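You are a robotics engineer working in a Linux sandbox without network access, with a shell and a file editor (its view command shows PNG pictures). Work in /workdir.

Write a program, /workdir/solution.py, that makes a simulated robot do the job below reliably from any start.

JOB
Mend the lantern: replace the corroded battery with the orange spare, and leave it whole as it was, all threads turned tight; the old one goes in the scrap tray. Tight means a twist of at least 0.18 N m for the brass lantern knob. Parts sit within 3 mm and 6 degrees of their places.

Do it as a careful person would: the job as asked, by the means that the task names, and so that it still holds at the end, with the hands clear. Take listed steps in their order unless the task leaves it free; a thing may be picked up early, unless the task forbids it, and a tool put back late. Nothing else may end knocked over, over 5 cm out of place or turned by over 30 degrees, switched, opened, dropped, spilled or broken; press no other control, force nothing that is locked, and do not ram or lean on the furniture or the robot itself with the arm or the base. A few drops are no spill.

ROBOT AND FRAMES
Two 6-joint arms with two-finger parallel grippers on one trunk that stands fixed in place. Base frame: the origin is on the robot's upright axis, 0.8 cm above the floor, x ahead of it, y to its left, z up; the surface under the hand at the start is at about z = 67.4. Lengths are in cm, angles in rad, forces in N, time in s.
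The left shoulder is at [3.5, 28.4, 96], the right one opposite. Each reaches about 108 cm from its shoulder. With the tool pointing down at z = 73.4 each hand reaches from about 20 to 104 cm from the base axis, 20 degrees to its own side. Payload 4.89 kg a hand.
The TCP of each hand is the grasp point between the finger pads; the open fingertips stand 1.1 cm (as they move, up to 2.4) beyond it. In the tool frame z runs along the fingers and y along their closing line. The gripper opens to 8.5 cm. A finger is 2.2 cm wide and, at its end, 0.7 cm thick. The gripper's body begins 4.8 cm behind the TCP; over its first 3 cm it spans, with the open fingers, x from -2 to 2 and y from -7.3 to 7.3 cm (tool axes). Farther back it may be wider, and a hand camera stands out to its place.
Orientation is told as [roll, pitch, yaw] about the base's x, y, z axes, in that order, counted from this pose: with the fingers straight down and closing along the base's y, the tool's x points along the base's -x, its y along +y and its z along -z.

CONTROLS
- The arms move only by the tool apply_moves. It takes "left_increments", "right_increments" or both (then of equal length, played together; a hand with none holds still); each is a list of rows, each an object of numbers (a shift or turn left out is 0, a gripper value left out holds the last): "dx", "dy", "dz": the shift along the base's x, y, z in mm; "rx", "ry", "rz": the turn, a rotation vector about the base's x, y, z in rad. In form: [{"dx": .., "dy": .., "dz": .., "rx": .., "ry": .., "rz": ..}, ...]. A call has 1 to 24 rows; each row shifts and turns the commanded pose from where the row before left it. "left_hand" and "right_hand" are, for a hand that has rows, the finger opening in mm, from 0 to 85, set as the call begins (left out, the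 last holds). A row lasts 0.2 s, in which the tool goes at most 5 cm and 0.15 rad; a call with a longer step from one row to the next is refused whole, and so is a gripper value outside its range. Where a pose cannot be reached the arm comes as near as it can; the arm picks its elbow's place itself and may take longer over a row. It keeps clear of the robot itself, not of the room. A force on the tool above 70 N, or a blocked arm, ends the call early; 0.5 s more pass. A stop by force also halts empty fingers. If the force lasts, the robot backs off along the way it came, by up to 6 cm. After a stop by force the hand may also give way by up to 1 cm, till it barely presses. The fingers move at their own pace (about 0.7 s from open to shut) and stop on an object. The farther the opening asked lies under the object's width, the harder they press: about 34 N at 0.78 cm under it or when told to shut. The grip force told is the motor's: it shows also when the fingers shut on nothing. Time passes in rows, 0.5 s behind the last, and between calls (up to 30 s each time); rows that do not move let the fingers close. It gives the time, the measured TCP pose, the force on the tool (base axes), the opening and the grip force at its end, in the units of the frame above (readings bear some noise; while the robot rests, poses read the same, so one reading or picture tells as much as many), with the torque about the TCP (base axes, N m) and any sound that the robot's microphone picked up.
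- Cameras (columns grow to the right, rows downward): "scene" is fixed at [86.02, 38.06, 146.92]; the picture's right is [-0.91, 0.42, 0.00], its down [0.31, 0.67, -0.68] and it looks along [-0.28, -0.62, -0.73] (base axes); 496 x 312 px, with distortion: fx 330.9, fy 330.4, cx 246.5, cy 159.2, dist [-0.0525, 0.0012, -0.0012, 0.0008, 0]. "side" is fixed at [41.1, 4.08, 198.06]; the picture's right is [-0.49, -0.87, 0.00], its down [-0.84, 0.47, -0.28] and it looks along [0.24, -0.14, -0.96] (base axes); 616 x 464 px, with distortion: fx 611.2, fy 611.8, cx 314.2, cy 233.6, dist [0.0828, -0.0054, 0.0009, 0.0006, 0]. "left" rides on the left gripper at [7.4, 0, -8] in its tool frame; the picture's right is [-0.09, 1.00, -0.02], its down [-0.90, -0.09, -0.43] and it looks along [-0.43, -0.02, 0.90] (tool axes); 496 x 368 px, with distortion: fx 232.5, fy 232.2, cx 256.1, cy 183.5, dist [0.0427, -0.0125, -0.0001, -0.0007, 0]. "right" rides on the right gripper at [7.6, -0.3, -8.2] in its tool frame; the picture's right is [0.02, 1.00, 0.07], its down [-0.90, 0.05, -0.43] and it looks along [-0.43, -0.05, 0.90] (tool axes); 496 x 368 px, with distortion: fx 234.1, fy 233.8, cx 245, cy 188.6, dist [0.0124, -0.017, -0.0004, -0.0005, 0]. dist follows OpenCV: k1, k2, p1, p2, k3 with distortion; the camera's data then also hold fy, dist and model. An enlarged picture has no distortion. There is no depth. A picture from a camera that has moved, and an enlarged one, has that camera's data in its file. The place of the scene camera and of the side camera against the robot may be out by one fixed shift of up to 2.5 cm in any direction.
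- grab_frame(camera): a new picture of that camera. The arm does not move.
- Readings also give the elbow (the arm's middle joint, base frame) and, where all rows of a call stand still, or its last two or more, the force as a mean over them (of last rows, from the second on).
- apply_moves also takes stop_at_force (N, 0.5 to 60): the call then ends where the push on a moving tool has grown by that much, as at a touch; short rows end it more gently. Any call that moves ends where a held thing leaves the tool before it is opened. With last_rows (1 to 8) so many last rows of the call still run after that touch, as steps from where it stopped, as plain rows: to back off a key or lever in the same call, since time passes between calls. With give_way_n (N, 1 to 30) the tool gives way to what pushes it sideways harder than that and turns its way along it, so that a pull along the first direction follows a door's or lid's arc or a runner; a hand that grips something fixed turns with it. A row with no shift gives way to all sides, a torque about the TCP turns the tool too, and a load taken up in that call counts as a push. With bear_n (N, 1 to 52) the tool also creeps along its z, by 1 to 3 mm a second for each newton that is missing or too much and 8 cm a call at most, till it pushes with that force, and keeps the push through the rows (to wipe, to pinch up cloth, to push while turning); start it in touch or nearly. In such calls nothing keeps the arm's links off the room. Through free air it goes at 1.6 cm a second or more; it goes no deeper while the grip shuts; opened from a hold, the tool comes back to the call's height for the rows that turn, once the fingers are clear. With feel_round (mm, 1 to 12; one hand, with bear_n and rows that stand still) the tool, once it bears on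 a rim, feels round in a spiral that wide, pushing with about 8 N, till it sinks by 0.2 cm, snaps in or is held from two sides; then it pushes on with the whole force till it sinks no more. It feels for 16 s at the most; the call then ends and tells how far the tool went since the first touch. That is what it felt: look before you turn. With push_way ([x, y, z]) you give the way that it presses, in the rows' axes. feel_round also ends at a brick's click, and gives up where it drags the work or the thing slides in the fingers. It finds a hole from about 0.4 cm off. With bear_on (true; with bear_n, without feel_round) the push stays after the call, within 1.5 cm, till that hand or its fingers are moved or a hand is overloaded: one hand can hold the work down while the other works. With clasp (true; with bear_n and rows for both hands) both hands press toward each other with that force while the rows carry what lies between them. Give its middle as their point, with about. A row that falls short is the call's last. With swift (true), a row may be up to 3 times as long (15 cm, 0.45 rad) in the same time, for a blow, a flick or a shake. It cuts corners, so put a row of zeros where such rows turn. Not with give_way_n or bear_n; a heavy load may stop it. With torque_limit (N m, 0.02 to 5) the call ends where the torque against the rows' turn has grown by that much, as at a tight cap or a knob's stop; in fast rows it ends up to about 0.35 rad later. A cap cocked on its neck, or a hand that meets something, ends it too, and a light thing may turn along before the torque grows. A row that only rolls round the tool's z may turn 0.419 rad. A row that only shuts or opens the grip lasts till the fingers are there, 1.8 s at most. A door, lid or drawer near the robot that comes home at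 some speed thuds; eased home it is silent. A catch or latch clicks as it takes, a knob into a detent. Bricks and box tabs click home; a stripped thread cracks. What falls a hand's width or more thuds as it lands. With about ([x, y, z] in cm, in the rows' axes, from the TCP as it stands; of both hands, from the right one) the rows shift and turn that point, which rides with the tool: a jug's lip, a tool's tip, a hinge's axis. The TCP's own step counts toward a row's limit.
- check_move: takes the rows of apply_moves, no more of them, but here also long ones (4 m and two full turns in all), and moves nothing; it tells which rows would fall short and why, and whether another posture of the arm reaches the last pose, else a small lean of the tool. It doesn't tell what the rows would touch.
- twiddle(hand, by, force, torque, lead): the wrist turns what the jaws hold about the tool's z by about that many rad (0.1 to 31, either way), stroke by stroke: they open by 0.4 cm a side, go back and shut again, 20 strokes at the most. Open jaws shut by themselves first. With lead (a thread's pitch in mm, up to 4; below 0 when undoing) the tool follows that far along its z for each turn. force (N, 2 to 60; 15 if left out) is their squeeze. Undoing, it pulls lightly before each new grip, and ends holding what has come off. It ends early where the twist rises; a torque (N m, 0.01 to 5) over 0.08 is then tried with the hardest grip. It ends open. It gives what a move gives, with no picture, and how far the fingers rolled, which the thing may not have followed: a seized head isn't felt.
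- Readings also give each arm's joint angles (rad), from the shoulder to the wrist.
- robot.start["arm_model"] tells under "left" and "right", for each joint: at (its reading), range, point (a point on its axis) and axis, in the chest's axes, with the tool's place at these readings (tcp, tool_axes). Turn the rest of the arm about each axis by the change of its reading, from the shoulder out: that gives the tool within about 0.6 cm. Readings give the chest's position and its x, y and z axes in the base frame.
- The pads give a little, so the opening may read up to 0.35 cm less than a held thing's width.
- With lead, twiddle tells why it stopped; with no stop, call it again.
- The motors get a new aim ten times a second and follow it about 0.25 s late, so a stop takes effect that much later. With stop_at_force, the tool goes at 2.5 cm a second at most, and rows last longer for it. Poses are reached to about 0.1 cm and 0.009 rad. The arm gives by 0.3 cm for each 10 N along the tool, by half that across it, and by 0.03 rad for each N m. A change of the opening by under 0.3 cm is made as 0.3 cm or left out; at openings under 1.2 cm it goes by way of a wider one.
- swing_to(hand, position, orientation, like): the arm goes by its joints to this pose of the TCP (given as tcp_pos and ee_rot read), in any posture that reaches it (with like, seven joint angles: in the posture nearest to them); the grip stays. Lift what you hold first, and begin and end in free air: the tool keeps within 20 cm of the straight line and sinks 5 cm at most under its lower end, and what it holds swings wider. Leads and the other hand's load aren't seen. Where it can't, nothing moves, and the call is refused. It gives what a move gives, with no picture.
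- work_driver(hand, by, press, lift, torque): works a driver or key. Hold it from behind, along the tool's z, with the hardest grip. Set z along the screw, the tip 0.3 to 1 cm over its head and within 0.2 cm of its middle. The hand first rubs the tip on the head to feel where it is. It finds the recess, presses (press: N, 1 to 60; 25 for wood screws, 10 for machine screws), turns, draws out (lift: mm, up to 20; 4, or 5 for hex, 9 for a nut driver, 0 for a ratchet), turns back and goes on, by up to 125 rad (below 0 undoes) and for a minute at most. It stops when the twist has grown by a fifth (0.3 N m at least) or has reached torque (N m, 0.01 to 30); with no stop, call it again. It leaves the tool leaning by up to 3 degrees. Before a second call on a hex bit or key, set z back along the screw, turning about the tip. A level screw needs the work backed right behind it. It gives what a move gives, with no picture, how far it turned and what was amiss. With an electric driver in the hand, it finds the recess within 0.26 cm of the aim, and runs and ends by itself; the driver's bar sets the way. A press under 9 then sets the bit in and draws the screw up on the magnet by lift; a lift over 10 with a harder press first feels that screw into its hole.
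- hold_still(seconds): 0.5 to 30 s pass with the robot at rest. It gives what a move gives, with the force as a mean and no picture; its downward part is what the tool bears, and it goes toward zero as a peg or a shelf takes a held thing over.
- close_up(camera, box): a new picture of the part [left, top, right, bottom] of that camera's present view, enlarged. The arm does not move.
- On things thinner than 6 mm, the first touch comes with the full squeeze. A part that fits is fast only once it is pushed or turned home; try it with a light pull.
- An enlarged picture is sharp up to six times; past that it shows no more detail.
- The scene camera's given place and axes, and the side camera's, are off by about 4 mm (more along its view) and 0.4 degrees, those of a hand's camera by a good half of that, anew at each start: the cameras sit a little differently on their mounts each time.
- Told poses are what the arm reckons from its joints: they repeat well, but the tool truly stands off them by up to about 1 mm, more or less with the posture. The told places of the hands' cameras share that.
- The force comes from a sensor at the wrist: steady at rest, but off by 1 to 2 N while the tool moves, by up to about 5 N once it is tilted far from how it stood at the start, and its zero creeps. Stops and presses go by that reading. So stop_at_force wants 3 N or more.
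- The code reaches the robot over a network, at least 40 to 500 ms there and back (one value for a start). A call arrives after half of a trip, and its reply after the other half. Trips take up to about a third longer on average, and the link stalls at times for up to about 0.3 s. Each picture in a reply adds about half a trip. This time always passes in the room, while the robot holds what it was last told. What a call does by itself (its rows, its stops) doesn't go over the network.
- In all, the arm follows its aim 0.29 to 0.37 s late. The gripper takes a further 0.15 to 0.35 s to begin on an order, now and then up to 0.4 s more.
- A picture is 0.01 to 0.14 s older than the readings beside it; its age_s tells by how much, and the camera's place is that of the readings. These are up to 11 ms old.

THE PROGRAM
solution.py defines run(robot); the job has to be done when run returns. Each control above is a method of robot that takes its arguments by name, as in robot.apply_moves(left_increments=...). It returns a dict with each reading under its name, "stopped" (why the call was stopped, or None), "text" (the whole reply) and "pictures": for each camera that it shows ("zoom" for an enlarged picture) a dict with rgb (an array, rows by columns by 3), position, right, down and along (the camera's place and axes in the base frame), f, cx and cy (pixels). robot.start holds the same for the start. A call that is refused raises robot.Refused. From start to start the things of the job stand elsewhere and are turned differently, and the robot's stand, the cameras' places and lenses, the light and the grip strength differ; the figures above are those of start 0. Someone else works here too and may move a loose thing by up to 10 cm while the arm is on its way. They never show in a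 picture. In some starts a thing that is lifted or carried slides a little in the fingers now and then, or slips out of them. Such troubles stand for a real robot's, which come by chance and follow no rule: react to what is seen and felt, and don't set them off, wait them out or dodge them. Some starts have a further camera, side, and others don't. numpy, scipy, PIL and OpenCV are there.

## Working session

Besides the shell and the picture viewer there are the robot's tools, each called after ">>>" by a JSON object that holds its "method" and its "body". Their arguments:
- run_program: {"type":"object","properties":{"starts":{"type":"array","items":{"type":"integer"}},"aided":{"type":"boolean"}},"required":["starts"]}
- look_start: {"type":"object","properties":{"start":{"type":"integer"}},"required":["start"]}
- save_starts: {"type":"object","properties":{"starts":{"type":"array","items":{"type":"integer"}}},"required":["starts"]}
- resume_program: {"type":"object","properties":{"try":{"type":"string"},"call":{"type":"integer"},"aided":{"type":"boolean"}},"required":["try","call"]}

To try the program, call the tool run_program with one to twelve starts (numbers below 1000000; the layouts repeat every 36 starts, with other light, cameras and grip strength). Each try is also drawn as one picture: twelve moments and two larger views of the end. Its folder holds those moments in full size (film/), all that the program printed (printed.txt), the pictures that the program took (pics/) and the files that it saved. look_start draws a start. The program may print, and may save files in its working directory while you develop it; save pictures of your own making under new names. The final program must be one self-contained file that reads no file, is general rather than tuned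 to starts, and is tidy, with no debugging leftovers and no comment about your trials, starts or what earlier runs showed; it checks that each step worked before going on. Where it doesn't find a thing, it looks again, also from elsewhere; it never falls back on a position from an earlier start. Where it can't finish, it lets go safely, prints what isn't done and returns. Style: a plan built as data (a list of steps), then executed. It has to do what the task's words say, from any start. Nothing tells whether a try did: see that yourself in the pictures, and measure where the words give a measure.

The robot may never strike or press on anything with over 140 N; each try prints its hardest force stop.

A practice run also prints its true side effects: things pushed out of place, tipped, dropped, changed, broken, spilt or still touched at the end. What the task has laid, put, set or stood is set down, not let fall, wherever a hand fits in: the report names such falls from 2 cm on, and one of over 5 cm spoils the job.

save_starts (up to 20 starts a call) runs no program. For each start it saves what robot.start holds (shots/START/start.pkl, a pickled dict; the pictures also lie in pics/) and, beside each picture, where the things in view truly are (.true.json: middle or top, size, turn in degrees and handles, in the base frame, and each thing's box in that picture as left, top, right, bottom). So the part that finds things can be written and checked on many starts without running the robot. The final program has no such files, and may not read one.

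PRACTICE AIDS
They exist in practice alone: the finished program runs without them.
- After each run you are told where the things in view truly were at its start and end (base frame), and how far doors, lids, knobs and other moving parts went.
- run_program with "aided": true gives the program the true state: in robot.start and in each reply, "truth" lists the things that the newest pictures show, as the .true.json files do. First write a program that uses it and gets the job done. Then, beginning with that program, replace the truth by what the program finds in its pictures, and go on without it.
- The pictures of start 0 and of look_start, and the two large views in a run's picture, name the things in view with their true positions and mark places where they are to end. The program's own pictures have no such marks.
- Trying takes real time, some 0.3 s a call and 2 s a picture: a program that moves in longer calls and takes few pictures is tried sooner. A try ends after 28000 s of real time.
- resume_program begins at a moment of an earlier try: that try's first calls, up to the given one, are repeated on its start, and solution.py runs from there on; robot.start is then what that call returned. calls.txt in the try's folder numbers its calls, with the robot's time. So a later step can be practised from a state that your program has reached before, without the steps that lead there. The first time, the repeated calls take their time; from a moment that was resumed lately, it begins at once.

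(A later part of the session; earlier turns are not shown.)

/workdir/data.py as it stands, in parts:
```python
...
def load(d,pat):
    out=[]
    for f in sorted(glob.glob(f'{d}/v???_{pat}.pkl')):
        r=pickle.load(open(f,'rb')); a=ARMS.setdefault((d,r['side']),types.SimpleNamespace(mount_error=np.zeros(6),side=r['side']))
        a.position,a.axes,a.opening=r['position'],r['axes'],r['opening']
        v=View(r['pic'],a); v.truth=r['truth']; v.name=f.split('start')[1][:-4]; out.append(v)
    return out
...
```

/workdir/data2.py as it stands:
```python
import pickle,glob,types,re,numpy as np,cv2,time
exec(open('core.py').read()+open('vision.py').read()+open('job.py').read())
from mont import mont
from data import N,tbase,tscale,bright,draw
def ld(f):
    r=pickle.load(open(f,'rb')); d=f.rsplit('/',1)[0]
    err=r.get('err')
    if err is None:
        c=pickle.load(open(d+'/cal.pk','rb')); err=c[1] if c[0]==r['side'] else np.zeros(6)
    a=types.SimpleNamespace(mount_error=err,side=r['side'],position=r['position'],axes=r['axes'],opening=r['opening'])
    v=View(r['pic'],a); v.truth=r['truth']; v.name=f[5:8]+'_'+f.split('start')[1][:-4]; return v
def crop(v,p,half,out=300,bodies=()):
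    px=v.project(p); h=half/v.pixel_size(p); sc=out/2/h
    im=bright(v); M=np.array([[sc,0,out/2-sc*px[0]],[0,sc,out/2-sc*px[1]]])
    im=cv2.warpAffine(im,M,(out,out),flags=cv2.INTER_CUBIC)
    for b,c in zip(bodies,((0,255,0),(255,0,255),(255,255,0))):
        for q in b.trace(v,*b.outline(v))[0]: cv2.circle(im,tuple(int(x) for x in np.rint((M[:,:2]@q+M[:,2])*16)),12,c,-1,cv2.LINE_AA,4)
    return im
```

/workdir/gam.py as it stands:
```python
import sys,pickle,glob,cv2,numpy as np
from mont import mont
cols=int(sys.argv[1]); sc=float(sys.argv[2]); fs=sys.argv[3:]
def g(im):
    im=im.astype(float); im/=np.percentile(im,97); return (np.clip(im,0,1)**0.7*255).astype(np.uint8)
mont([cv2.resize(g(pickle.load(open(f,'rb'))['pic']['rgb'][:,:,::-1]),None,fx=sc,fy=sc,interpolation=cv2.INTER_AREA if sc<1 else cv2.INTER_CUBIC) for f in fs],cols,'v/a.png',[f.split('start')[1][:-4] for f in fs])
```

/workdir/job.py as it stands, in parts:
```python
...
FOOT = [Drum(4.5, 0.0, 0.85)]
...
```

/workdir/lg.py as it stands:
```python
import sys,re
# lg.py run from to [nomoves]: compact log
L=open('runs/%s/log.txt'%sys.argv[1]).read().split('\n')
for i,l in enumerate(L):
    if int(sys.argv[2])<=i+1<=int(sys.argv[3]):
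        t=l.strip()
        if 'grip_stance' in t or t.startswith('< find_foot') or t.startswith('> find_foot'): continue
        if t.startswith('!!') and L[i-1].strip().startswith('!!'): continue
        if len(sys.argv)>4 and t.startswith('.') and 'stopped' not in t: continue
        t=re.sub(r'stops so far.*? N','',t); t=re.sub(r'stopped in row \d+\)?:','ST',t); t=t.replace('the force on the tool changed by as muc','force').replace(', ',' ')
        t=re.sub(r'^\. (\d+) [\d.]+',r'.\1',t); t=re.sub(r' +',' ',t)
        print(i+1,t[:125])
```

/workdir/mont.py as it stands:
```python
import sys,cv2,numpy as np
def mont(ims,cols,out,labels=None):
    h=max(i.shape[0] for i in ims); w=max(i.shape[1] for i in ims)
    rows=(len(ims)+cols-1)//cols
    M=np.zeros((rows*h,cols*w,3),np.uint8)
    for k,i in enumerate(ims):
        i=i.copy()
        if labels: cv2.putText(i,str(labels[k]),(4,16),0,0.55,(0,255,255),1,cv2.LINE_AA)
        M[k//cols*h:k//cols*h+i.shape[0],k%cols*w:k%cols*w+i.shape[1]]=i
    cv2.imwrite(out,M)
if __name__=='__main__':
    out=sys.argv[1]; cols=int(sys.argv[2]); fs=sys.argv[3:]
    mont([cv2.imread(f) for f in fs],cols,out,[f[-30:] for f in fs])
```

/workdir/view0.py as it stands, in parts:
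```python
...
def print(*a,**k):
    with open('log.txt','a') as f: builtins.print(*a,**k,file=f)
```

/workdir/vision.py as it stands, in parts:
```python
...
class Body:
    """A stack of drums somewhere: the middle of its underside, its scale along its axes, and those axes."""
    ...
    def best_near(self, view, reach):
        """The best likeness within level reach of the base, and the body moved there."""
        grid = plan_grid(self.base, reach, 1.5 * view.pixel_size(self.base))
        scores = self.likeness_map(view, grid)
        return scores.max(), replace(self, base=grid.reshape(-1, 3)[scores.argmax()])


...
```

```bash
cd /workdir; python3 lg.py 022_start78 1 40 | grep -v "^[0-9]* \.[0-9] \|^[0-9]* \.1[0-7] " | cut -c1-90 | head -16; for s in 85 87 91; do grep -B1 -A60 "^ *\..*left the tool" runs/022_start$s/log.txt | grep -E "^ *\..*left the tool|FOUND|^> [a-z_]+ " | sed -E 's/ +/ /g; s/F \[.*//' | cut -c1-90 | head -6; done; python3 gam.py 4 0.55 runs/022_start78/v00{0,1,7,8,9}*.pkl runs/022_start78/v01{0,1,2}*.pkl
```

```text
1 > survey
11 likely (0.42,B[89.75 -8.5 71.5 ])
12 < find_tray (v0,v1,v2,v3) = ([ 83.5 -22.5 71.5],0.00)
13 .18 l [47.92 48.03 103.51] [-0.005 -0.005] F [0.2 0.0 0.4] T 0.02 w 8.53
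14 > measure_lantern
16 .19 r [89.78 -8.36 86.0] [0.0 0.47] F [0.2 -0.4 -0.1] T -0.03 w 8.53
17 .20 r [89.8 -8.37 86.03] [0.0 0.23] F [-0.1 -0.5 0.0] T -0.03 w 8.53
18 < best_near v8 1.50 = (0.24,B[89.2 -8.34 71.5 ])
19 .22 r [86.77 -8.74 99.46] [-0.002 0.232] F [0.5 0.5 -0.1] T -0.02 w 8.53
20 < best_near v9 15.00 = (0.34,B[89.2 -8.64 71.5 ])
21 .24 r [89.22 -8.46 86.04] [0.0 0.232] F [0.2 0.0 0.3] T -0.02 w 8.53
22 < best_near v10 1.50 = (0.24,B[89.2 -8.49 71.5 ])
23 .26 r [86.75 -8.87 99.4] [-0.002 1.737] F [-0.1 0.1 0.0] T -0.01 w 8.53
24 < best_near v11 15.00 = (0.36,B[89.36 -8.49 71.5 ])
25 .28 r [89.38 -8.26 86.01] [0.004 0.227] F [-0.4 -0.1 -0.4] T -0.01 w 8.53
26 < best_near v12 1.50 = (0.23,B[89.2 -8.49 71.5 ])
 . 230 585.7 l [76.05, 13.24, 81.98] [-0.002, 2.574] 
> screw_down knob
 . 258 721.7 l [80.05, 7.39, 84.98] [-0.005, 2.517] 
> screw_down knob
 . 75 195.9 l [81.24, 23.92, 78.4] [0.001, 2.587] 
> put_aside knob
 FOUND [76.74 10.79 64.66] [0. 0. 1.] true [76.8, 10.8, 64.7] 0
 . 139 352.0 l [89.03, 27.97, 75.58] [0.002, 0.689] 
> put_aside globe
 FOUND [89.05 27.87 66.91] [0. 0. 1.] true [89.1, 27.9, 66.9] 0
```

View /workdir/v/a.png

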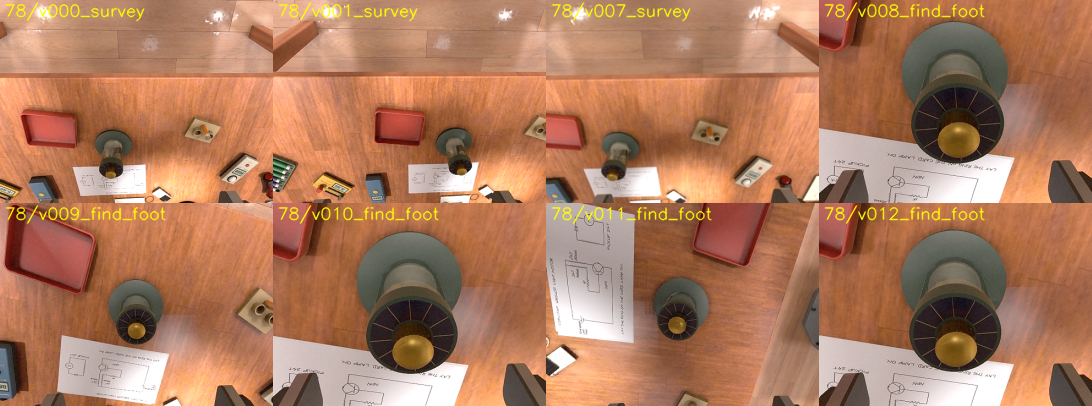

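```bash
cd /workdir && python3 - <<'EOF'
import json,glob,numpy as np
S=[]
for k in range(20):
    for f in glob.glob('shots/%d/pics/*.true.json'%k):
        d=json.load(open(f)); d=d if isinstance(d,list) else [v for v in d.values() if isinstance(v,list)][0]
        t=[x for x in d if x['name']=='cast lantern foot']
        if t: S.append((k,t[0]['size'][0]/9,t[0]['size'][2]/11)); break
S=np.array(S); print(S[6].round(3),S.min(0).round(3),S.max(0).round(3))
from data2 import *
v=ld(glob.glob('runs/022_start78/v008*')[0])
print([round(Body(FOOT,np.array([89.4,-8.5,71.5]),np.array([w,w,.95])).best_near(v,1.5)[0],2) for w in(.96,.98,1,1.02,1.04,1.06)])
EOF
for s in 85 87; do n=$(grep -n "^ *\..*left the tool" runs/022_start$s/log.txt | cut -d: -f1); python3 lg.py 022_start$s $((n-9)) $((n+8)) | grep "^[0-9]* \." | cut -c1-120; done
```

```text
[6.    1.022 0.9  ] [0.    0.956 0.891] [19.     1.044  1.   ]
[np.float64(0.17), np.float64(0.21), np.float64(0.24), np.float64(0.33), np.float64(0.46), np.float64(0.52)]
413 .226 r [65.88 7.53 75.29] [-0.798 0.513] F [-2.5 -0.9 1.3] T -0.03 w 6.44
414 .227 r [73.74 11.94 71.15] [-0.801 0.513] F [-2.6 -1.3 1.3] T 0.0 w 6.44
415 .228 r [73.73 11.92 70.36] [-0.801 0.515] F [-2.5 -2.1 2.5] T 0.06 w 6.44 ST force
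416 .229 r [73.71 11.92 70.54] [-0.815 0.513] F [-2.1 -1.7 21.0] T 0.03 w 5.72
421 .230 l [76.05 13.24 81.98] [-0.002 2.574] F [-0.3 -0.1 -0.2] T -0.01 w 8.48 ST the held thing left the tool; the com
426 .231 r [73.75 12.06 71.94] [-0.813 0.513] F [-2.1 -1.6 0.7] T 0.04 w 7.2
427 .232 r [65.91 7.43 75.47] [-0.815 0.513] F [-2.1 -1.1 1.0] T 0.0 w 7.2
428 .233 r [47.97 -48.02 99.34] [-0.005 0.002] F [0.1 0.8 0.1] T 0.0 w 7.2
458 .254 r [69.42 2.4 78.81] [-0.795 0.438] F [-2.3 -2.5 -0.6] T 0.11 w 6.23
459 .255 r [77.64 6.18 74.68] [-0.798 0.438] F [-2.4 -2.2 -0.6] T 0.09 w 6.23
460 .256 r [77.62 6.2 73.67] [-0.803 0.44] F [-2.8 -2.1 0.4] T 0.07 w 6.23 ST force
461 .257 r [77.59 6.2 73.67] [-0.812 0.44] F [-7.3 -4.3 18.8] T 0.11 w 6.17
466 .258 l [80.05 7.39 84.98] [-0.005 2.517] F [0.0 0.5 -0.6] T 0.0 w 8.53 ST the held thing left the tool; the comma
471 .259 r [77.64 6.21 75.3] [-0.817 0.443] F [-2.7 -2.2 -1.3] T 0.07 w 7.07
472 .260 r [69.46 2.39 78.85] [-0.817 0.443] F [-2.5 -2.4 -1.1] T 0.1 w 7.07
473 .261 r [47.97 -47.95 102.63] [0.002 0.002] F [-0.7 -0.2 0.1] T 0.0 w 7.07
```

```bash
cd /workdir && wc -l core.py vision.py job.py dev.py inj.py && cat build.sh && cat core.py
```

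```text
  260 core.py
  352 vision.py
  795 job.py
   64 dev.py
   27 inj.py
 1498 total
#!/bin/sh
cd /workdir; cat core.py vision.py job.py "$@" > solution.py; python3 -c "import solution" && wc -l solution.py
"""Mends the lantern: swaps its corroded battery for the orange spare and closes it up again.

Lengths are in cm, angles in rad, forces in N and torques in N m, in the base frame.
A tool's attitude is a yaw about the upright and a lean about the fingers' closing line.
"""
from contextlib import contextmanager, suppress
from dataclasses import dataclass, field, replace
from functools import cached_property

import cv2
import numpy as np
from scipy import ndimage
from scipy.optimize import least_squares
from scipy.spatial.transform import Rotation
from scipy.stats import theilslopes

UP = np.array([0.0, 0.0, 1.0])
WIDE_OPEN = 8.5
ROLL_LIMIT = 2.9
HAND_BALLS = np.array([(7.5, 0, -8.5, 3.0), (0, 0, -12, 4.5), (0, 0, -20, 5.5), (0, 0, -28, 7.5)]
                      + [(0, side * y, z, radius) for side in (-1, 1)
                         for y, z, radius in ((5.3, -6, 2.3), (4.5, -2, 1.7), (3.3, 1.2, 1.2))])


class Trouble(Exception):
    """A step did not work."""


class Slip(Trouble):
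    """The fingers have lost their hold."""


def attitude(yaw, lean=0.0):
    """The tool's axes as columns; a positive lean swings the fingers away from the camera's side."""
    return Rotation.from_euler("yz", [-lean, yaw]).as_matrix() @ np.diag([-1.0, 1.0, -1.0])


def heading(angle):
    return np.array([np.cos(angle), np.sin(angle), 0.0])


def unit(vector):
    return vector / np.linalg.norm(vector, axis=-1, keepdims=True)


def wrap(angle):
    return (angle + np.pi) % (2 * np.pi) - np.pi


def at_height(point, z):
    return np.array([point[0], point[1], z], float)


def apart(a, b):
    """Distance in plan."""
    return np.linalg.norm(np.asarray(a)[..., :2] - np.asarray(b)[..., :2], axis=-1)


def tip_reach(opening):
    """How far the fingertips stand beyond the TCP: they swing on links 5.7 cm long."""
    return np.sqrt(5.7 ** 2 - (opening / 2 - 0.65) ** 2) - 3.3


# ---------------------------------------------------------------- arms

class Arm:
    """One arm with its gripper and camera. It keeps track of the pose last commanded."""

    def __init__(self, robot, side, readings):
        self.robot, self.side, self.readings = robot, side, readings
        self.aim, self.aim_axes = self.position, self.axes
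        self.yaw, self.lean = self.read("ee_rot")[2], 0.0
        self.lens = robot.start["pictures"][side]
        self.mount = (self.lens["position"] - self.position) @ self.axes
        self.mount_axes = self.axes.T @ np.column_stack([self.lens[k] for k in ("right", "down", "along")])
        self.mount_error = np.zeros(6)
        self.fence_normal, self.fence, self.floor = heading(0.0), np.inf, -np.inf
        model = robot.start["arm_model"][side]
        joints, pivots = np.array(model["point"]), np.array(model["axis"])
        self.base = np.array(robot.start["chest position"]) + joints[0] @ np.array(robot.start["chest axes"])
        self.span = sum(np.linalg.norm(np.cross(joints[a] - joints[b], pivots[1])) for a, b in ((3, 1), (4, 3)))
        self.side_offset = (joints[5] - joints[0]) @ pivots[1]
        self.wrist_link = abs((joints[6] - joints[5]) @ pivots[5])
        self.tool_length = abs((model["tcp"] - joints[5]) @ pivots[6])

    def read(self, name):
        return np.array(self.readings[f"{self.side}_{name}"], float)

    @property
    def position(self):
        return self.read("tcp_pos")

    @property
    def axes(self):
        return Rotation.from_euler("xyz", self.read("ee_rot")).as_matrix() @ attitude(0.0)

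    @property
    def opening(self):
        return float(self.read("gripper_width"))

    @property
    def force(self):
        return self.read("ft_force")

    @property
    def twist(self):
        """The torque on the tool about the upright: positive while it tightens."""
        return self.read("wrist_torque")[2]

    def bearing(self, point):
        """The direction of the arm's plane with the wrist over this point."""
        x, y = (point - self.base)[:2]
        return np.arctan2(y, x) - np.arcsin(self.side_offset / np.hypot(x, y))

    def posture(self, point, yaw, lean):
        """The tool's roll in this pose, and the places of the wrist, of its bend and of the forearm's end."""
        axes = attitude(yaw, lean)
        wrist = point - self.tool_length * axes[:, 2]
        bearing = self.bearing(wrist)
        across = heading(bearing + np.pi / 2)
        link = unit(np.cross(axes[:, 2], across))
        roll = yaw - bearing + wrap(np.arctan2(-link @ axes[:, 1], -link @ axes[:, 0]) - yaw + bearing)
        bend = wrist - self.wrist_link * link
        return roll, wrist, bend, bend - self.side_offset * across

    def slack(self, point, yaw=None, lean=0.0):
        """How much farther out the wrist could go in this pose; negative when out of reach or past the fence."""
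        roll, wrist, _, forearm = self.posture(point, self.bearing(point) if yaw is None else yaw, lean)
        if abs(roll) > ROLL_LIMIT or forearm[2] < self.floor:
            return -np.inf
        return min(self.span - np.linalg.norm(forearm - self.base), self.fence - wrist @ self.fence_normal)

    def clearance(self, body, point, yaw, lean):
        """The gap between the body and the hand, wrist and forearm in this pose."""
        _, _, bend, forearm = self.posture(point, yaw, lean)
        balls = np.vstack([point + HAND_BALLS[:, :3] @ attitude(yaw, lean).T,
                           bend + np.outer([-0.2, 0.3, 0.8, 1.3], forearm - bend),
                           forearm + np.outer([7.0, 14.0, 21.0], unit(self.base - forearm))])
        beside = (apart(balls, body.middle) - min(body.radius, 3.0)).clip(0)
        above = (balls[:, 2] - body.base[2] - body.height).clip(0)
        return np.min(np.hypot(beside, above) - np.r_[HAND_BALLS[:, 3], np.full(7, 7.0)])

    def within_reach(self, point):
        """The nearest point at the same height that the tool reaches pointing down."""
        while self.slack(point) < 0.4:
            point = point - 0.25 * heading(self.bearing(point))
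        return point

    def rows_to(self, point=None, yaw=None, lean=None, pace=4.0, turn_pace=0.4):
        """Rows that lead straight from the commanded pose to a new one, which becomes the commanded pose."""
        start = np.r_[self.aim, self.yaw, self.lean]
        goal = np.r_[self.aim if point is None else point,
                     self.yaw if yaw is None else yaw, self.lean if lean is None else lean]
        way = goal - start
        rows = []
        if not np.allclose(self.aim_axes, attitude(self.yaw, self.lean)):
            turn = Rotation.from_matrix(attitude(self.yaw, self.lean) @ self.aim_axes.T).as_rotvec()
            count = int(np.linalg.norm(turn) / 0.14) + 1
            rows = [np.r_[0.0, 0.0, 0.0, turn / count]] * count
            self.aim_axes = attitude(self.yaw, self.lean)
        if way[:3].any() or start[4] or goal[4]:
            turn_pace = min(turn_pace, 0.14)
        count = int(max(np.linalg.norm(way[:3]) / pace, np.linalg.norm(way[3:]) / turn_pace)) + 1
        for pose in np.linspace(start, goal, count + 1)[1:]:
            axes = attitude(*pose[3:])
            rows.append(np.r_[10 * way[:3] / count, Rotation.from_matrix(axes @ self.aim_axes.T).as_rotvec()])
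            self.aim_axes = axes
        self.aim, self.yaw, self.lean = goal[:3], goal[3], goal[4]
        return rows

    def send(self, rows, opening=None, **stops):
        """Makes one call of the robot. Tells why it was stopped, if it was."""
        call = {f"{self.side}_increments": [dict(zip(("dx", "dy", "dz", "rx", "ry", "rz"), map(float, row)))
                                            for row in rows]}
        if opening is not None:
            call[f"{self.side}_hand"] = float(10 * np.clip(opening, 0.0, WIDE_OPEN))
        try:
            self.readings.update(self.robot.apply_moves(**call, **stops))
        except self.robot.Refused as refusal:
            self.resume()
            raise Trouble(f"a move of the {self.side} arm was refused: {refusal}") from refusal
        return self.readings["stopped"]

    def play(self, rows, opening=None, **stops):
        """Sets the fingers, then runs the rows. Tells whether one of the stops asked for ended them."""
        if opening is not None:
            rows = still(1) + rows
        for first in range(0, len(rows), 24):
            stopped = self.send(rows[first:first + 24], None if first else opening, **stops)
            if stopped:
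                self.resume(rows[-1][:3] if "on the row's line" in stopped else None)
                if "left the tool" in stopped:
                    raise Slip(stopped)
                if not stops:
                    raise Trouble(stopped)
                return True
            due = self.aim - sum(row[:3] for row in rows[first + 24:]) / 10
            if np.linalg.norm(self.position - due) > 0.8 + 0.08 * np.linalg.norm(self.force):
                self.resume()
                raise Trouble(f"the {self.side} arm fell short of its aim")
        return False

    def resume(self, line=None):
        """Takes up the commanded pose where a stop has left it: on the line of the move, or at the measured pose."""
        if np.any(line):
            self.aim = self.aim + (self.position - self.aim) @ unit(line) * unit(line)
            return
        self.aim, self.aim_axes = self.position, self.axes
        _, pitch, yaw = self.read("ee_rot")
        model = self.robot.start["arm_model"][self.side]
        rolled = self.bearing(self.aim) + self.read("joint angles")[6] * np.sign(model["axis"][6][2])
        self.yaw = rolled + wrap(yaw - rolled)
        self.lean = -pitch if abs(pitch) > 0.03 else 0.0

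    def go(self, point=None, yaw=None, lean=None, opening=None, pace=4.0):
        self.play(self.rows_to(point, yaw, lean, pace), opening)

    def trim(self, lever=(0.0, 0.0, 0.0)):
        """Takes up the joints' play, till the point `lever` of the tool is over its commanded place."""
        for _ in range(4):
            miss = self.aim + self.aim_axes @ lever - self.position - self.axes @ lever
            if np.hypot(*miss[:2]) < 0.06:
                return
            self.play([np.r_[8 * miss, 0.0, 0.0, 0.0]])

    def grip(self, opening):
        self.play([], opening)

    def approach(self, point, opening=None):
        """Goes slowly to the point, through what ought to be free air."""
        if self.play(self.rows_to(point, pace=0.5), opening, stop_at_force=8.0):
            raise Trouble(f"the {self.side} hand met something on its way")

    def feel_down(self, z, force=4.0, pace=0.2):
        """Sinks to the height z at most. Tells whether it touched something on the way."""
        return self.play(self.rows_to(at_height(self.aim, z), pace=pace), stop_at_force=force)

    def ease_off(self):
        """Ends a press from above, and takes the pose in which the hand comes to rest for the commanded one."""
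        self.send([np.r_[5 * UP, 0.0, 0.0, 0.0]] * 3 + still(3), self.opening + 0.8)
        self.resume()

    def look(self, point, size):
        """An enlarged picture, `size` high at the point, as nearly centred on it as the camera allows."""
        x, y, depth = ((point - self.position) @ self.axes - self.mount) @ self.mount_axes
        frame = np.array(self.lens["rgb"].shape[1::-1], float)
        half = frame / 2 * np.clip(size * self.lens["f"] / depth / frame[1], 1 / 6, 1.0)
        middle = np.array([x, y]) * self.lens["f"] / depth + [self.lens["cx"], self.lens["cy"]]
        middle = np.clip(middle, half, frame - half)
        box = [int(round(edge)) for edge in np.r_[middle - half, middle + half]]
        try:
            return View(self.robot.close_up(camera=self.side, box=box)["pictures"]["zoom"], self)
        except self.robot.Refused as refusal:
            raise Trouble(f"a picture was refused: {refusal}") from refusal


def still(count):
    return [np.zeros(6)] * count
```

```bash
cd /workdir && cat vision.py
```

```text
# ---------------------------------------------------------------- pictures

SLANTS = 12


def values_at(image, pixels):
    """The image's values at a table of pixels; NaN outside it."""
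    return cv2.remap(image, pixels.astype(np.float32), None, cv2.INTER_LINEAR, borderValue=(np.nan,) * 4)


def blur(image, width):
    return cv2.GaussianBlur(image, (0, 0), width)


def plan_grid(middle, reach, step):
    """Level points round the middle; `reach` is one half width, or one for x and one for y."""
    x, y = np.meshgrid(*(step * np.arange(-(r // step), r // step + 1) for r in np.ones(2) * reach), indexing="ij")
    return middle + np.dstack([x, y, 0 * x])


class View:
    """An enlarged picture of a hand camera."""

    def __init__(self, picture, arm):
        self.arm, self.picture = arm, picture
        self.tool_place, self.tool_axes, self.opening = arm.position, arm.axes, arm.opening
        self.colours = picture["rgb"].astype(np.float32)
        self.tones = np.log(self.colours + 8)

    @property
    def camera(self):
        """The camera's place and axes, corrected for how it truly sits on its bracket."""
        axes = np.column_stack([self.picture[k] for k in ("right", "down", "along")])
        shift, turn = self.arm.mount_error.reshape(2, 3)
        return self.picture["position"] + axes @ shift, axes @ Rotation.from_rotvec(turn).as_matrix()

    def project(self, points):
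        place, axes = self.camera
        seen = (points - place) @ axes
        return self.picture["f"] * seen[..., :2] / seen[..., 2:].clip(0.1) + [self.picture["cx"], self.picture["cy"]]

    def sample(self, image, points):
        return values_at(image, self.project(points))

    def shows(self, point, margin=0):
        frame = np.array(self.colours.shape[1::-1])
        return bool(np.all(abs(self.project(point) - frame / 2) < frame / 2 + margin))

    def pixel_size(self, point):
        return np.linalg.norm(point - self.camera[0]) / self.picture["f"]

    def in_fingers(self, points):
        x, y, z = np.moveaxis((points - self.tool_place) @ self.tool_axes, -1, 0)
        behind, outward = tip_reach(self.opening) + 0.1 - z, abs(y) - self.opening / 2
        return (behind > 0) & (outward > 0.05) & (outward < 0.9 + behind) & (abs(x) < 1.2 + 0.5 * (outward > 0.7))

    @cached_property
    def warmth(self):
        """How much each pixel's red exceeds its green, and its green its blue."""
        return -np.diff(blur(self.tones, 1.5))

    @cached_property
    def edges(self):
        """For each of SLANTS directions, how clearly an edge runs that way at each pixel; 0 is chance."""
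        x, y = np.meshgrid(*[np.arange(-9.0, 10.0)] * 2)
        strength = []
        for slant in np.arange(SLANTS) * np.pi / SLANTS:
            along, across = x * np.cos(slant) + y * np.sin(slant), y * np.cos(slant) - x * np.sin(slant)
            slope = cv2.filter2D(self.tones, -1, across * np.exp(-across ** 2 / 2.5 - along ** 2 / 32))
            strength.append(np.sqrt(cv2.transform(slope * slope, np.ones((1, 3)))))
        strength = np.array(strength)
        usual = blur(strength.mean(axis=0), 5) + 0.5 * np.median(strength[:, ::4, ::4]) + 1e-6
        return strength ** 2 / (strength ** 2 + 2 * usual ** 2) - 0.2

    def edges_near(self, pixels, along, reach):
        """For each pixel of an outline: the edge next to it, the direction across that, and a weight."""
        across = along[:, ::-1] * [-1, 1]
        steps = np.arange(-reach - 2, reach + 2.1, 0.25)
        strips = np.mean([values_at(self.colours, (pixels + shift * along)[:, None] + steps[:, None] * across[:, None])
                          for shift in range(-4, 5)], axis=0)
        slope = np.linalg.norm(ndimage.gaussian_filter1d(strips, 3, axis=1, order=1), axis=2)
        slope = np.where(np.isnan(slope).any(axis=1, keepdims=True), 0.0, slope)
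        peaks = slope * (slope == ndimage.maximum_filter1d(slope, 5, axis=1))
        best = np.argmax(np.sqrt(peaks) * np.exp(-(steps / reach) ** 2), axis=1)
        strength = peaks[np.arange(len(best)), best]
        return pixels + steps[best, None] * across, across, strength / (strength + 0.2)


# ---------------------------------------------------------------- round things

CLEAR_HUE = {"orange": 0.3, "grey": 0.2}


@dataclass(frozen=True)
class Drum:
    """A cylinder about a thing's axis. One without height is a circle drawn on the thing."""
    radius: float
    bottom: float
    top: float
    dome: float = 0.0
    clear: bool = False
    hue: str = None

    def raised(self, by):
        return replace(self, bottom=self.bottom + by, top=self.top + by)

    def lines(self, eye):
        """Points and directions of its rims and flanks, seen from the eye."""
        angles = np.linspace(0, 2 * np.pi, int(14 + 10 * self.radius), endpoint=False)
        outward = np.column_stack([np.cos(angles), np.sin(angles), 0 * angles])
        rise = np.arctan2(self.dome * (-outward @ eye).clip(0), self.radius * abs(eye[2] - self.top))[:, None]
        yield self.radius * np.cos(rise) * outward + (self.top + self.dome * np.sin(rise)) * UP, np.cross(UP, outward)
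        if self.top > self.bottom:
            yield self.radius * outward + self.bottom * UP, np.cross(UP, outward)
            distance = np.hypot(*eye[:2])
            count = int(6 * (self.top - self.bottom) * max(distance - self.radius, 0) / np.linalg.norm(eye))
            heights = np.linspace(self.bottom, self.top, count + 2)[1:-1, None]
            for side in (-1, 1) if count else ():
                flank = heading(np.arctan2(eye[1], eye[0]) + side * np.arccos(self.radius / distance))
                yield self.radius * flank + heights * UP, np.tile(UP, (count, 1))


@dataclass
class Body:
    """A stack of drums somewhere: the middle of its underside, its scale along its axes, and those axes."""
    drums: list
    base: np.ndarray
    scale: np.ndarray
    axes: np.ndarray = field(default_factory=lambda: np.eye(3))

    @property
    def radius(self):
        return max(drum.radius for drum in self.drums) * self.scale[0]

    @property
    def height(self):
        return max(drum.top + drum.dome for drum in self.drums) * self.scale[2]

    @property
    def axis(self):
        return self.axes[:, 2]

    @property
    def middle(self):
        return self.base + self.axis * self.height / 2

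    @property
    def underside(self):
        """The point below its middle on the level that it rests on."""
        return self.middle - (abs(self.axis[2]) * self.height / 2 + np.hypot(*self.axis[:2]) * self.radius) * UP

    def resting(self, point, tilt=0.0, turn=0.0):
        """The body resting on this point, its top tilted toward the direction `turn`."""
        body = replace(self, axes=Rotation.from_euler("yz", [tilt, turn]).as_matrix())
        return replace(body, base=body.base + point - body.underside)

    def spread(self, points):
        return (points * self.scale) @ self.axes.T

    def outline(self, view):
        """Points and directions of the lines that the view can see, in the body's own frame."""
        eye = (view.camera[0] - self.base) @ self.axes / self.scale
        points, ways = map(np.vstack, zip(*(line for drum in self.drums for line in drum.lines(eye))))
        rays = points + np.geomspace(0.005, 0.8, 40)[:, None, None] * (eye - points)
        radii, heights = np.hypot(rays[..., 0], rays[..., 1]), rays[..., 2]
        hidden = view.in_fingers(self.base + self.spread(rays))
        for drum in self.drums:
            if not drum.clear:
                hidden |= (radii < drum.radius - 0.02) & (heights > drum.bottom) & (heights < drum.top)
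        shown = ~hidden.any(axis=0)
        return points[shown], ways[shown]

    def trace(self, view, points, ways):
        """The pixels of an outline and its unit directions in the picture."""
        pixels = view.project(self.base + self.spread(points))
        along = view.project(self.base + self.spread(points + 0.01 * ways)) - pixels
        return pixels, unit(along)

    def likeness(self, view, bases):
        """How well the picture's edges and colours bear the body out, for a table of bases near its own."""
        points, ways = self.outline(view)
        along = self.trace(view, points, ways)[1]
        slants = np.rint(np.arctan2(along[:, 1], along[:, 0]) * SLANTS / np.pi).astype(int) % SLANTS
        x, y = np.moveaxis(np.rint(view.project(bases[:, :, None] + self.spread(points))).astype(int), -1, 0)
        _, height, width = view.edges.shape
        inside = (x >= 0) & (x < width) & (y >= 0) & (y < height)
        score = np.sum(inside * view.edges[slants, y * inside, x * inside], axis=-1) / (len(points) + 5)
        for drum in self.drums:
            if drum.hue:
                score *= np.clip(np.nan_to_num(self.hue_contrast(drum, view, bases)) / CLEAR_HUE[drum.hue], 0.2, 1.0)
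        return score

    def hue_contrast(self, drum, view, bases):
        """How much warmer an orange drum is than the body's top, or what lies to both sides than a grey one."""
        across = drum.radius * unit(np.cross((view.camera[0] - self.base) @ self.axes, UP))
        strips = np.array([[view.sample(view.warmth, bases + self.spread(z * UP + offset * across))
                            for z in np.linspace(drum.bottom, drum.top, 5)] for offset in (-1.7, -0.6, 0.0, 0.6, 1.7)])
        if drum.hue == "orange":
            top = view.sample(view.warmth, bases + self.height * self.axis)
            return strips[1:4].min(axis=-1).max(axis=(0, 1)) - top.min(axis=-1)
        return (strips[::4].mean(axis=1).min(axis=0) - strips[1:4].mean(axis=0).min(axis=0)).max(axis=-1)

    def likeness_map(self, view, grid):
        """The likeness for each base of a wide grid, worked out tile by tile."""
        scores = np.zeros(grid.shape[:2])
        for i, j in np.ndindex(*-(-np.array(scores.shape) // 32)):
            tile = np.s_[32 * i:32 * i + 32, 32 * j:32 * j + 32]
            body = replace(self, base=grid[tile].mean(axis=(0, 1)))
            if view.shows(body.base, margin=60):
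                scores[tile] = body.likeness(view, grid[tile])
        return scores

    def best_near(self, view, reach):
        """The best likeness within level reach of the base, and the body moved there."""
        grid = plan_grid(self.base, reach, 1.5 * view.pixel_size(self.base))
        scores = self.likeness_map(view, grid)
        return scores.max(), replace(self, base=grid.reshape(-1, 3)[scores.argmax()])


def fit(sightings, posed, spreads, known=lambda body: []):
    """Fits the body posed(changes) to the edges next to the (view, body) sightings.

    `spreads` are the changes' likely sizes; `known` gives further misses that ought to be zero.
    """
    def misses(guess):
        body = posed(guess * spreads)
        gaps = np.concatenate([weights * np.sum((view.project(body.base + body.spread(points)) - edges) * across, axis=1)
                               for view, points, edges, across, weights in matches])
        return np.r_[guess / 2, known(body), tolerance * np.sign(gaps) * np.sqrt(np.log1p((gaps / tolerance) ** 2))]

    guess = np.zeros(len(spreads))
    for reach, tolerance in ((2.5, 2.0), (2.5, 0.6), (2.0, 0.5), (1.5, 0.4)):
        matches = []
        for view, body in sightings:
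            points, ways = body.outline(view)
            matches.append((view, points, *view.edges_near(*body.trace(view, points, ways), reach)))
        guess = least_squares(misses, guess, max_nfev=20).x
        sightings = [(view, posed(guess * spreads)) for view, _ in sightings]
    return posed(guess * spreads)


def fit_place(sightings):
    """The sighted body, moved level onto its edges."""
    body = sightings[-1][1]
    return fit(sightings, lambda shift: replace(body, base=body.base + [*shift, 0.0]), np.ones(2))


def calibrate(views, body, known=lambda body: []):
    """Fits a body's place and size together with the camera's seat on its bracket."""
    sizes = [replace(body, scale=np.array([wide, wide, high]))
             for wide in np.arange(0.91, 1.1, 0.03) for high in np.arange(0.83, 1.1, 0.04)]
    body = max(sizes, key=lambda size: size.best_near(views[0], 1.2)[0])

    def posed(change):
        views[0].arm.mount_error = change[5:]
        return replace(body, base=body.base + change[:3], scale=body.scale + change[[3, 3, 4]])

    sightings = [(view, body.best_near(view, 1.2)[1]) for view in views]
    return fit(sightings, posed, np.repeat([1.0, 0.05, 0.2, 0.004], [3, 2, 3, 3]), known)


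def likely_places(bodies, views, grid, allowed, count):
    """The best few (likeness, body) over a grid of table points; each body's base is counted from such a point."""
    maps = []
    for body in bodies:
        each = [ndimage.maximum_filter(body.likeness_map(view, grid + body.base), 5) for view in views]
        maps.append(np.sort(each, axis=0)[-2:].mean(axis=0))
    which, scores = np.argmax(maps, axis=0), blur(np.max(maps, axis=0), 0.7) * allowed
    for _ in range(count):
        best = np.unravel_index(scores.argmax(), scores.shape)
        body = bodies[which[best]]
        yield scores[best], replace(body, base=grid[best] + body.base)
        scores[apart(grid, grid[best]) < 3.0] = 0.0


# ---------------------------------------------------------------- the table and the tray

TRAY_HALF_SIZE = (5.8, 4.6)


def disc(radius):
    return cv2.getStructuringElement(cv2.MORPH_ELLIPSE, (2 * int(radius) + 1,) * 2)


def mean_of_seen(layers):
    """The mean of stacked maps, leaving out the NaN of what a view doesn't show."""
    return np.nansum(layers, axis=0) / np.isfinite(layers).sum(axis=0).clip(1)


class Table:
    """The table top, found where the wood grain of neighbouring views coincides."""
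    STEP = 0.25

    def __init__(self, views, middle, reach):
        grains = []
        for view in views:
            grain = np.gradient(blur(view.tones.mean(axis=2), 1.8), axis=1)
            grain -= blur(grain, 6)
            grains.append(grain / np.sqrt(blur(grain ** 2, 6) + 1e-9))

        def agreement(z, step):
            grid = plan_grid(at_height(middle, z), reach, step)
            seen = [view.sample(grain, grid) for view, grain in zip(views, grains)]
            return mean_of_seen([seen[i] * seen[i + 1] for i in range(len(views) - 1) if views[i].arm is views[i + 1].arm])

        self.z = max(middle[2] + np.arange(-12, 12, 0.1), key=lambda z: agreement(z, 0.7).sum())
        self.grid = plan_grid(at_height(middle, self.z), reach, self.STEP)
        wood = (blur(agreement(self.z, self.STEP), 1 / self.STEP) > 0.3).astype(np.uint8)
        wood = cv2.morphologyEx(wood, cv2.MORPH_OPEN, disc(3 / self.STEP))
        if not wood.any():
            raise Trouble("the table is not in sight")
        top = cv2.fillConvexPoly(0 * wood, cv2.convexHull(cv2.findNonZero(wood)), 1)
        contrast = mean_of_seen([np.linalg.norm(np.gradient(view.sample(blur(view.tones, 2), self.grid), axis=(0, 1)),
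                                                axis=(0, 3)) for view in views])
        nearest = top.argmax(axis=0)
        rim = (nearest > 0) & (top.sum(axis=0) > 20 / self.STEP)
        slope, x = theilslopes(self.grid[nearest[rim], 0, 0], self.grid[0, rim, 1], method="joint")[:2]
        self.inward = heading(-np.arctan(slope))
        self.front = x * self.inward[0]
        self.inset = self.STEP * ndimage.distance_transform_edt(top)
        self.room = self.STEP * ndimage.distance_transform_edt(~ndimage.binary_fill_holes((contrast > 0.2) & (self.inset > 2)))

    def depth(self, points):
        """How far the points lie behind the front edge."""
        return points @ self.inward - self.front

    def read(self, chart, points):
        """The value of one of the table's charts at these points."""
        cells = np.moveaxis((points - self.grid[0, 0])[..., :2] / self.STEP, -1, 0)
        return ndimage.map_coordinates(chart, cells, order=0)

    def find_tray(self, views):
        """The middle of the four red walls of the tray and the area of what lies in it, or None."""
        red = mean_of_seen([view.sample(blur(view.tones[..., 0] - view.tones[..., 1], 1.5), self.grid + 1.5 * UP)
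                            for view in views]).astype(np.float32)
        redder = (red - np.median(red[(red != 0) & (self.inset > 0)])).clip(0.0, 0.4)
        offsets = plan_grid(np.zeros(3), 10.0, self.STEP)
        scores = []
        for turn in np.arange(0, np.pi, 0.15):
            walls = []
            for side in range(4):
                distance, half_length = np.roll(TRAY_HALF_SIZE, side)
                beyond, along = (offsets @ heading(turn + (side + quarter) * np.pi / 2) for quarter in (0, 1))
                wall, outside = ((abs(beyond - distance - gap) < 0.6) & (abs(along) < half_length) for gap in (-0.4, 1.1))
                walls.append(cv2.filter2D(redder, -1, wall / wall.sum() - outside / outside.sum()))
            scores.append(np.sort(walls, axis=0)[:2].mean(axis=0))
        scores = np.max(scores, axis=0) * (self.inset > 0)
        middle = self.grid.reshape(-1, 3)[scores.argmax()]
        dull = cv2.morphologyEx(red, cv2.MORPH_BLACKHAT, disc(1.3 / self.STEP)) > 0.2
        return (middle, np.sum(dull[apart(self.grid, middle) < 4.3]) * self.STEP ** 2) if scores.max() > 0.13 else None
```

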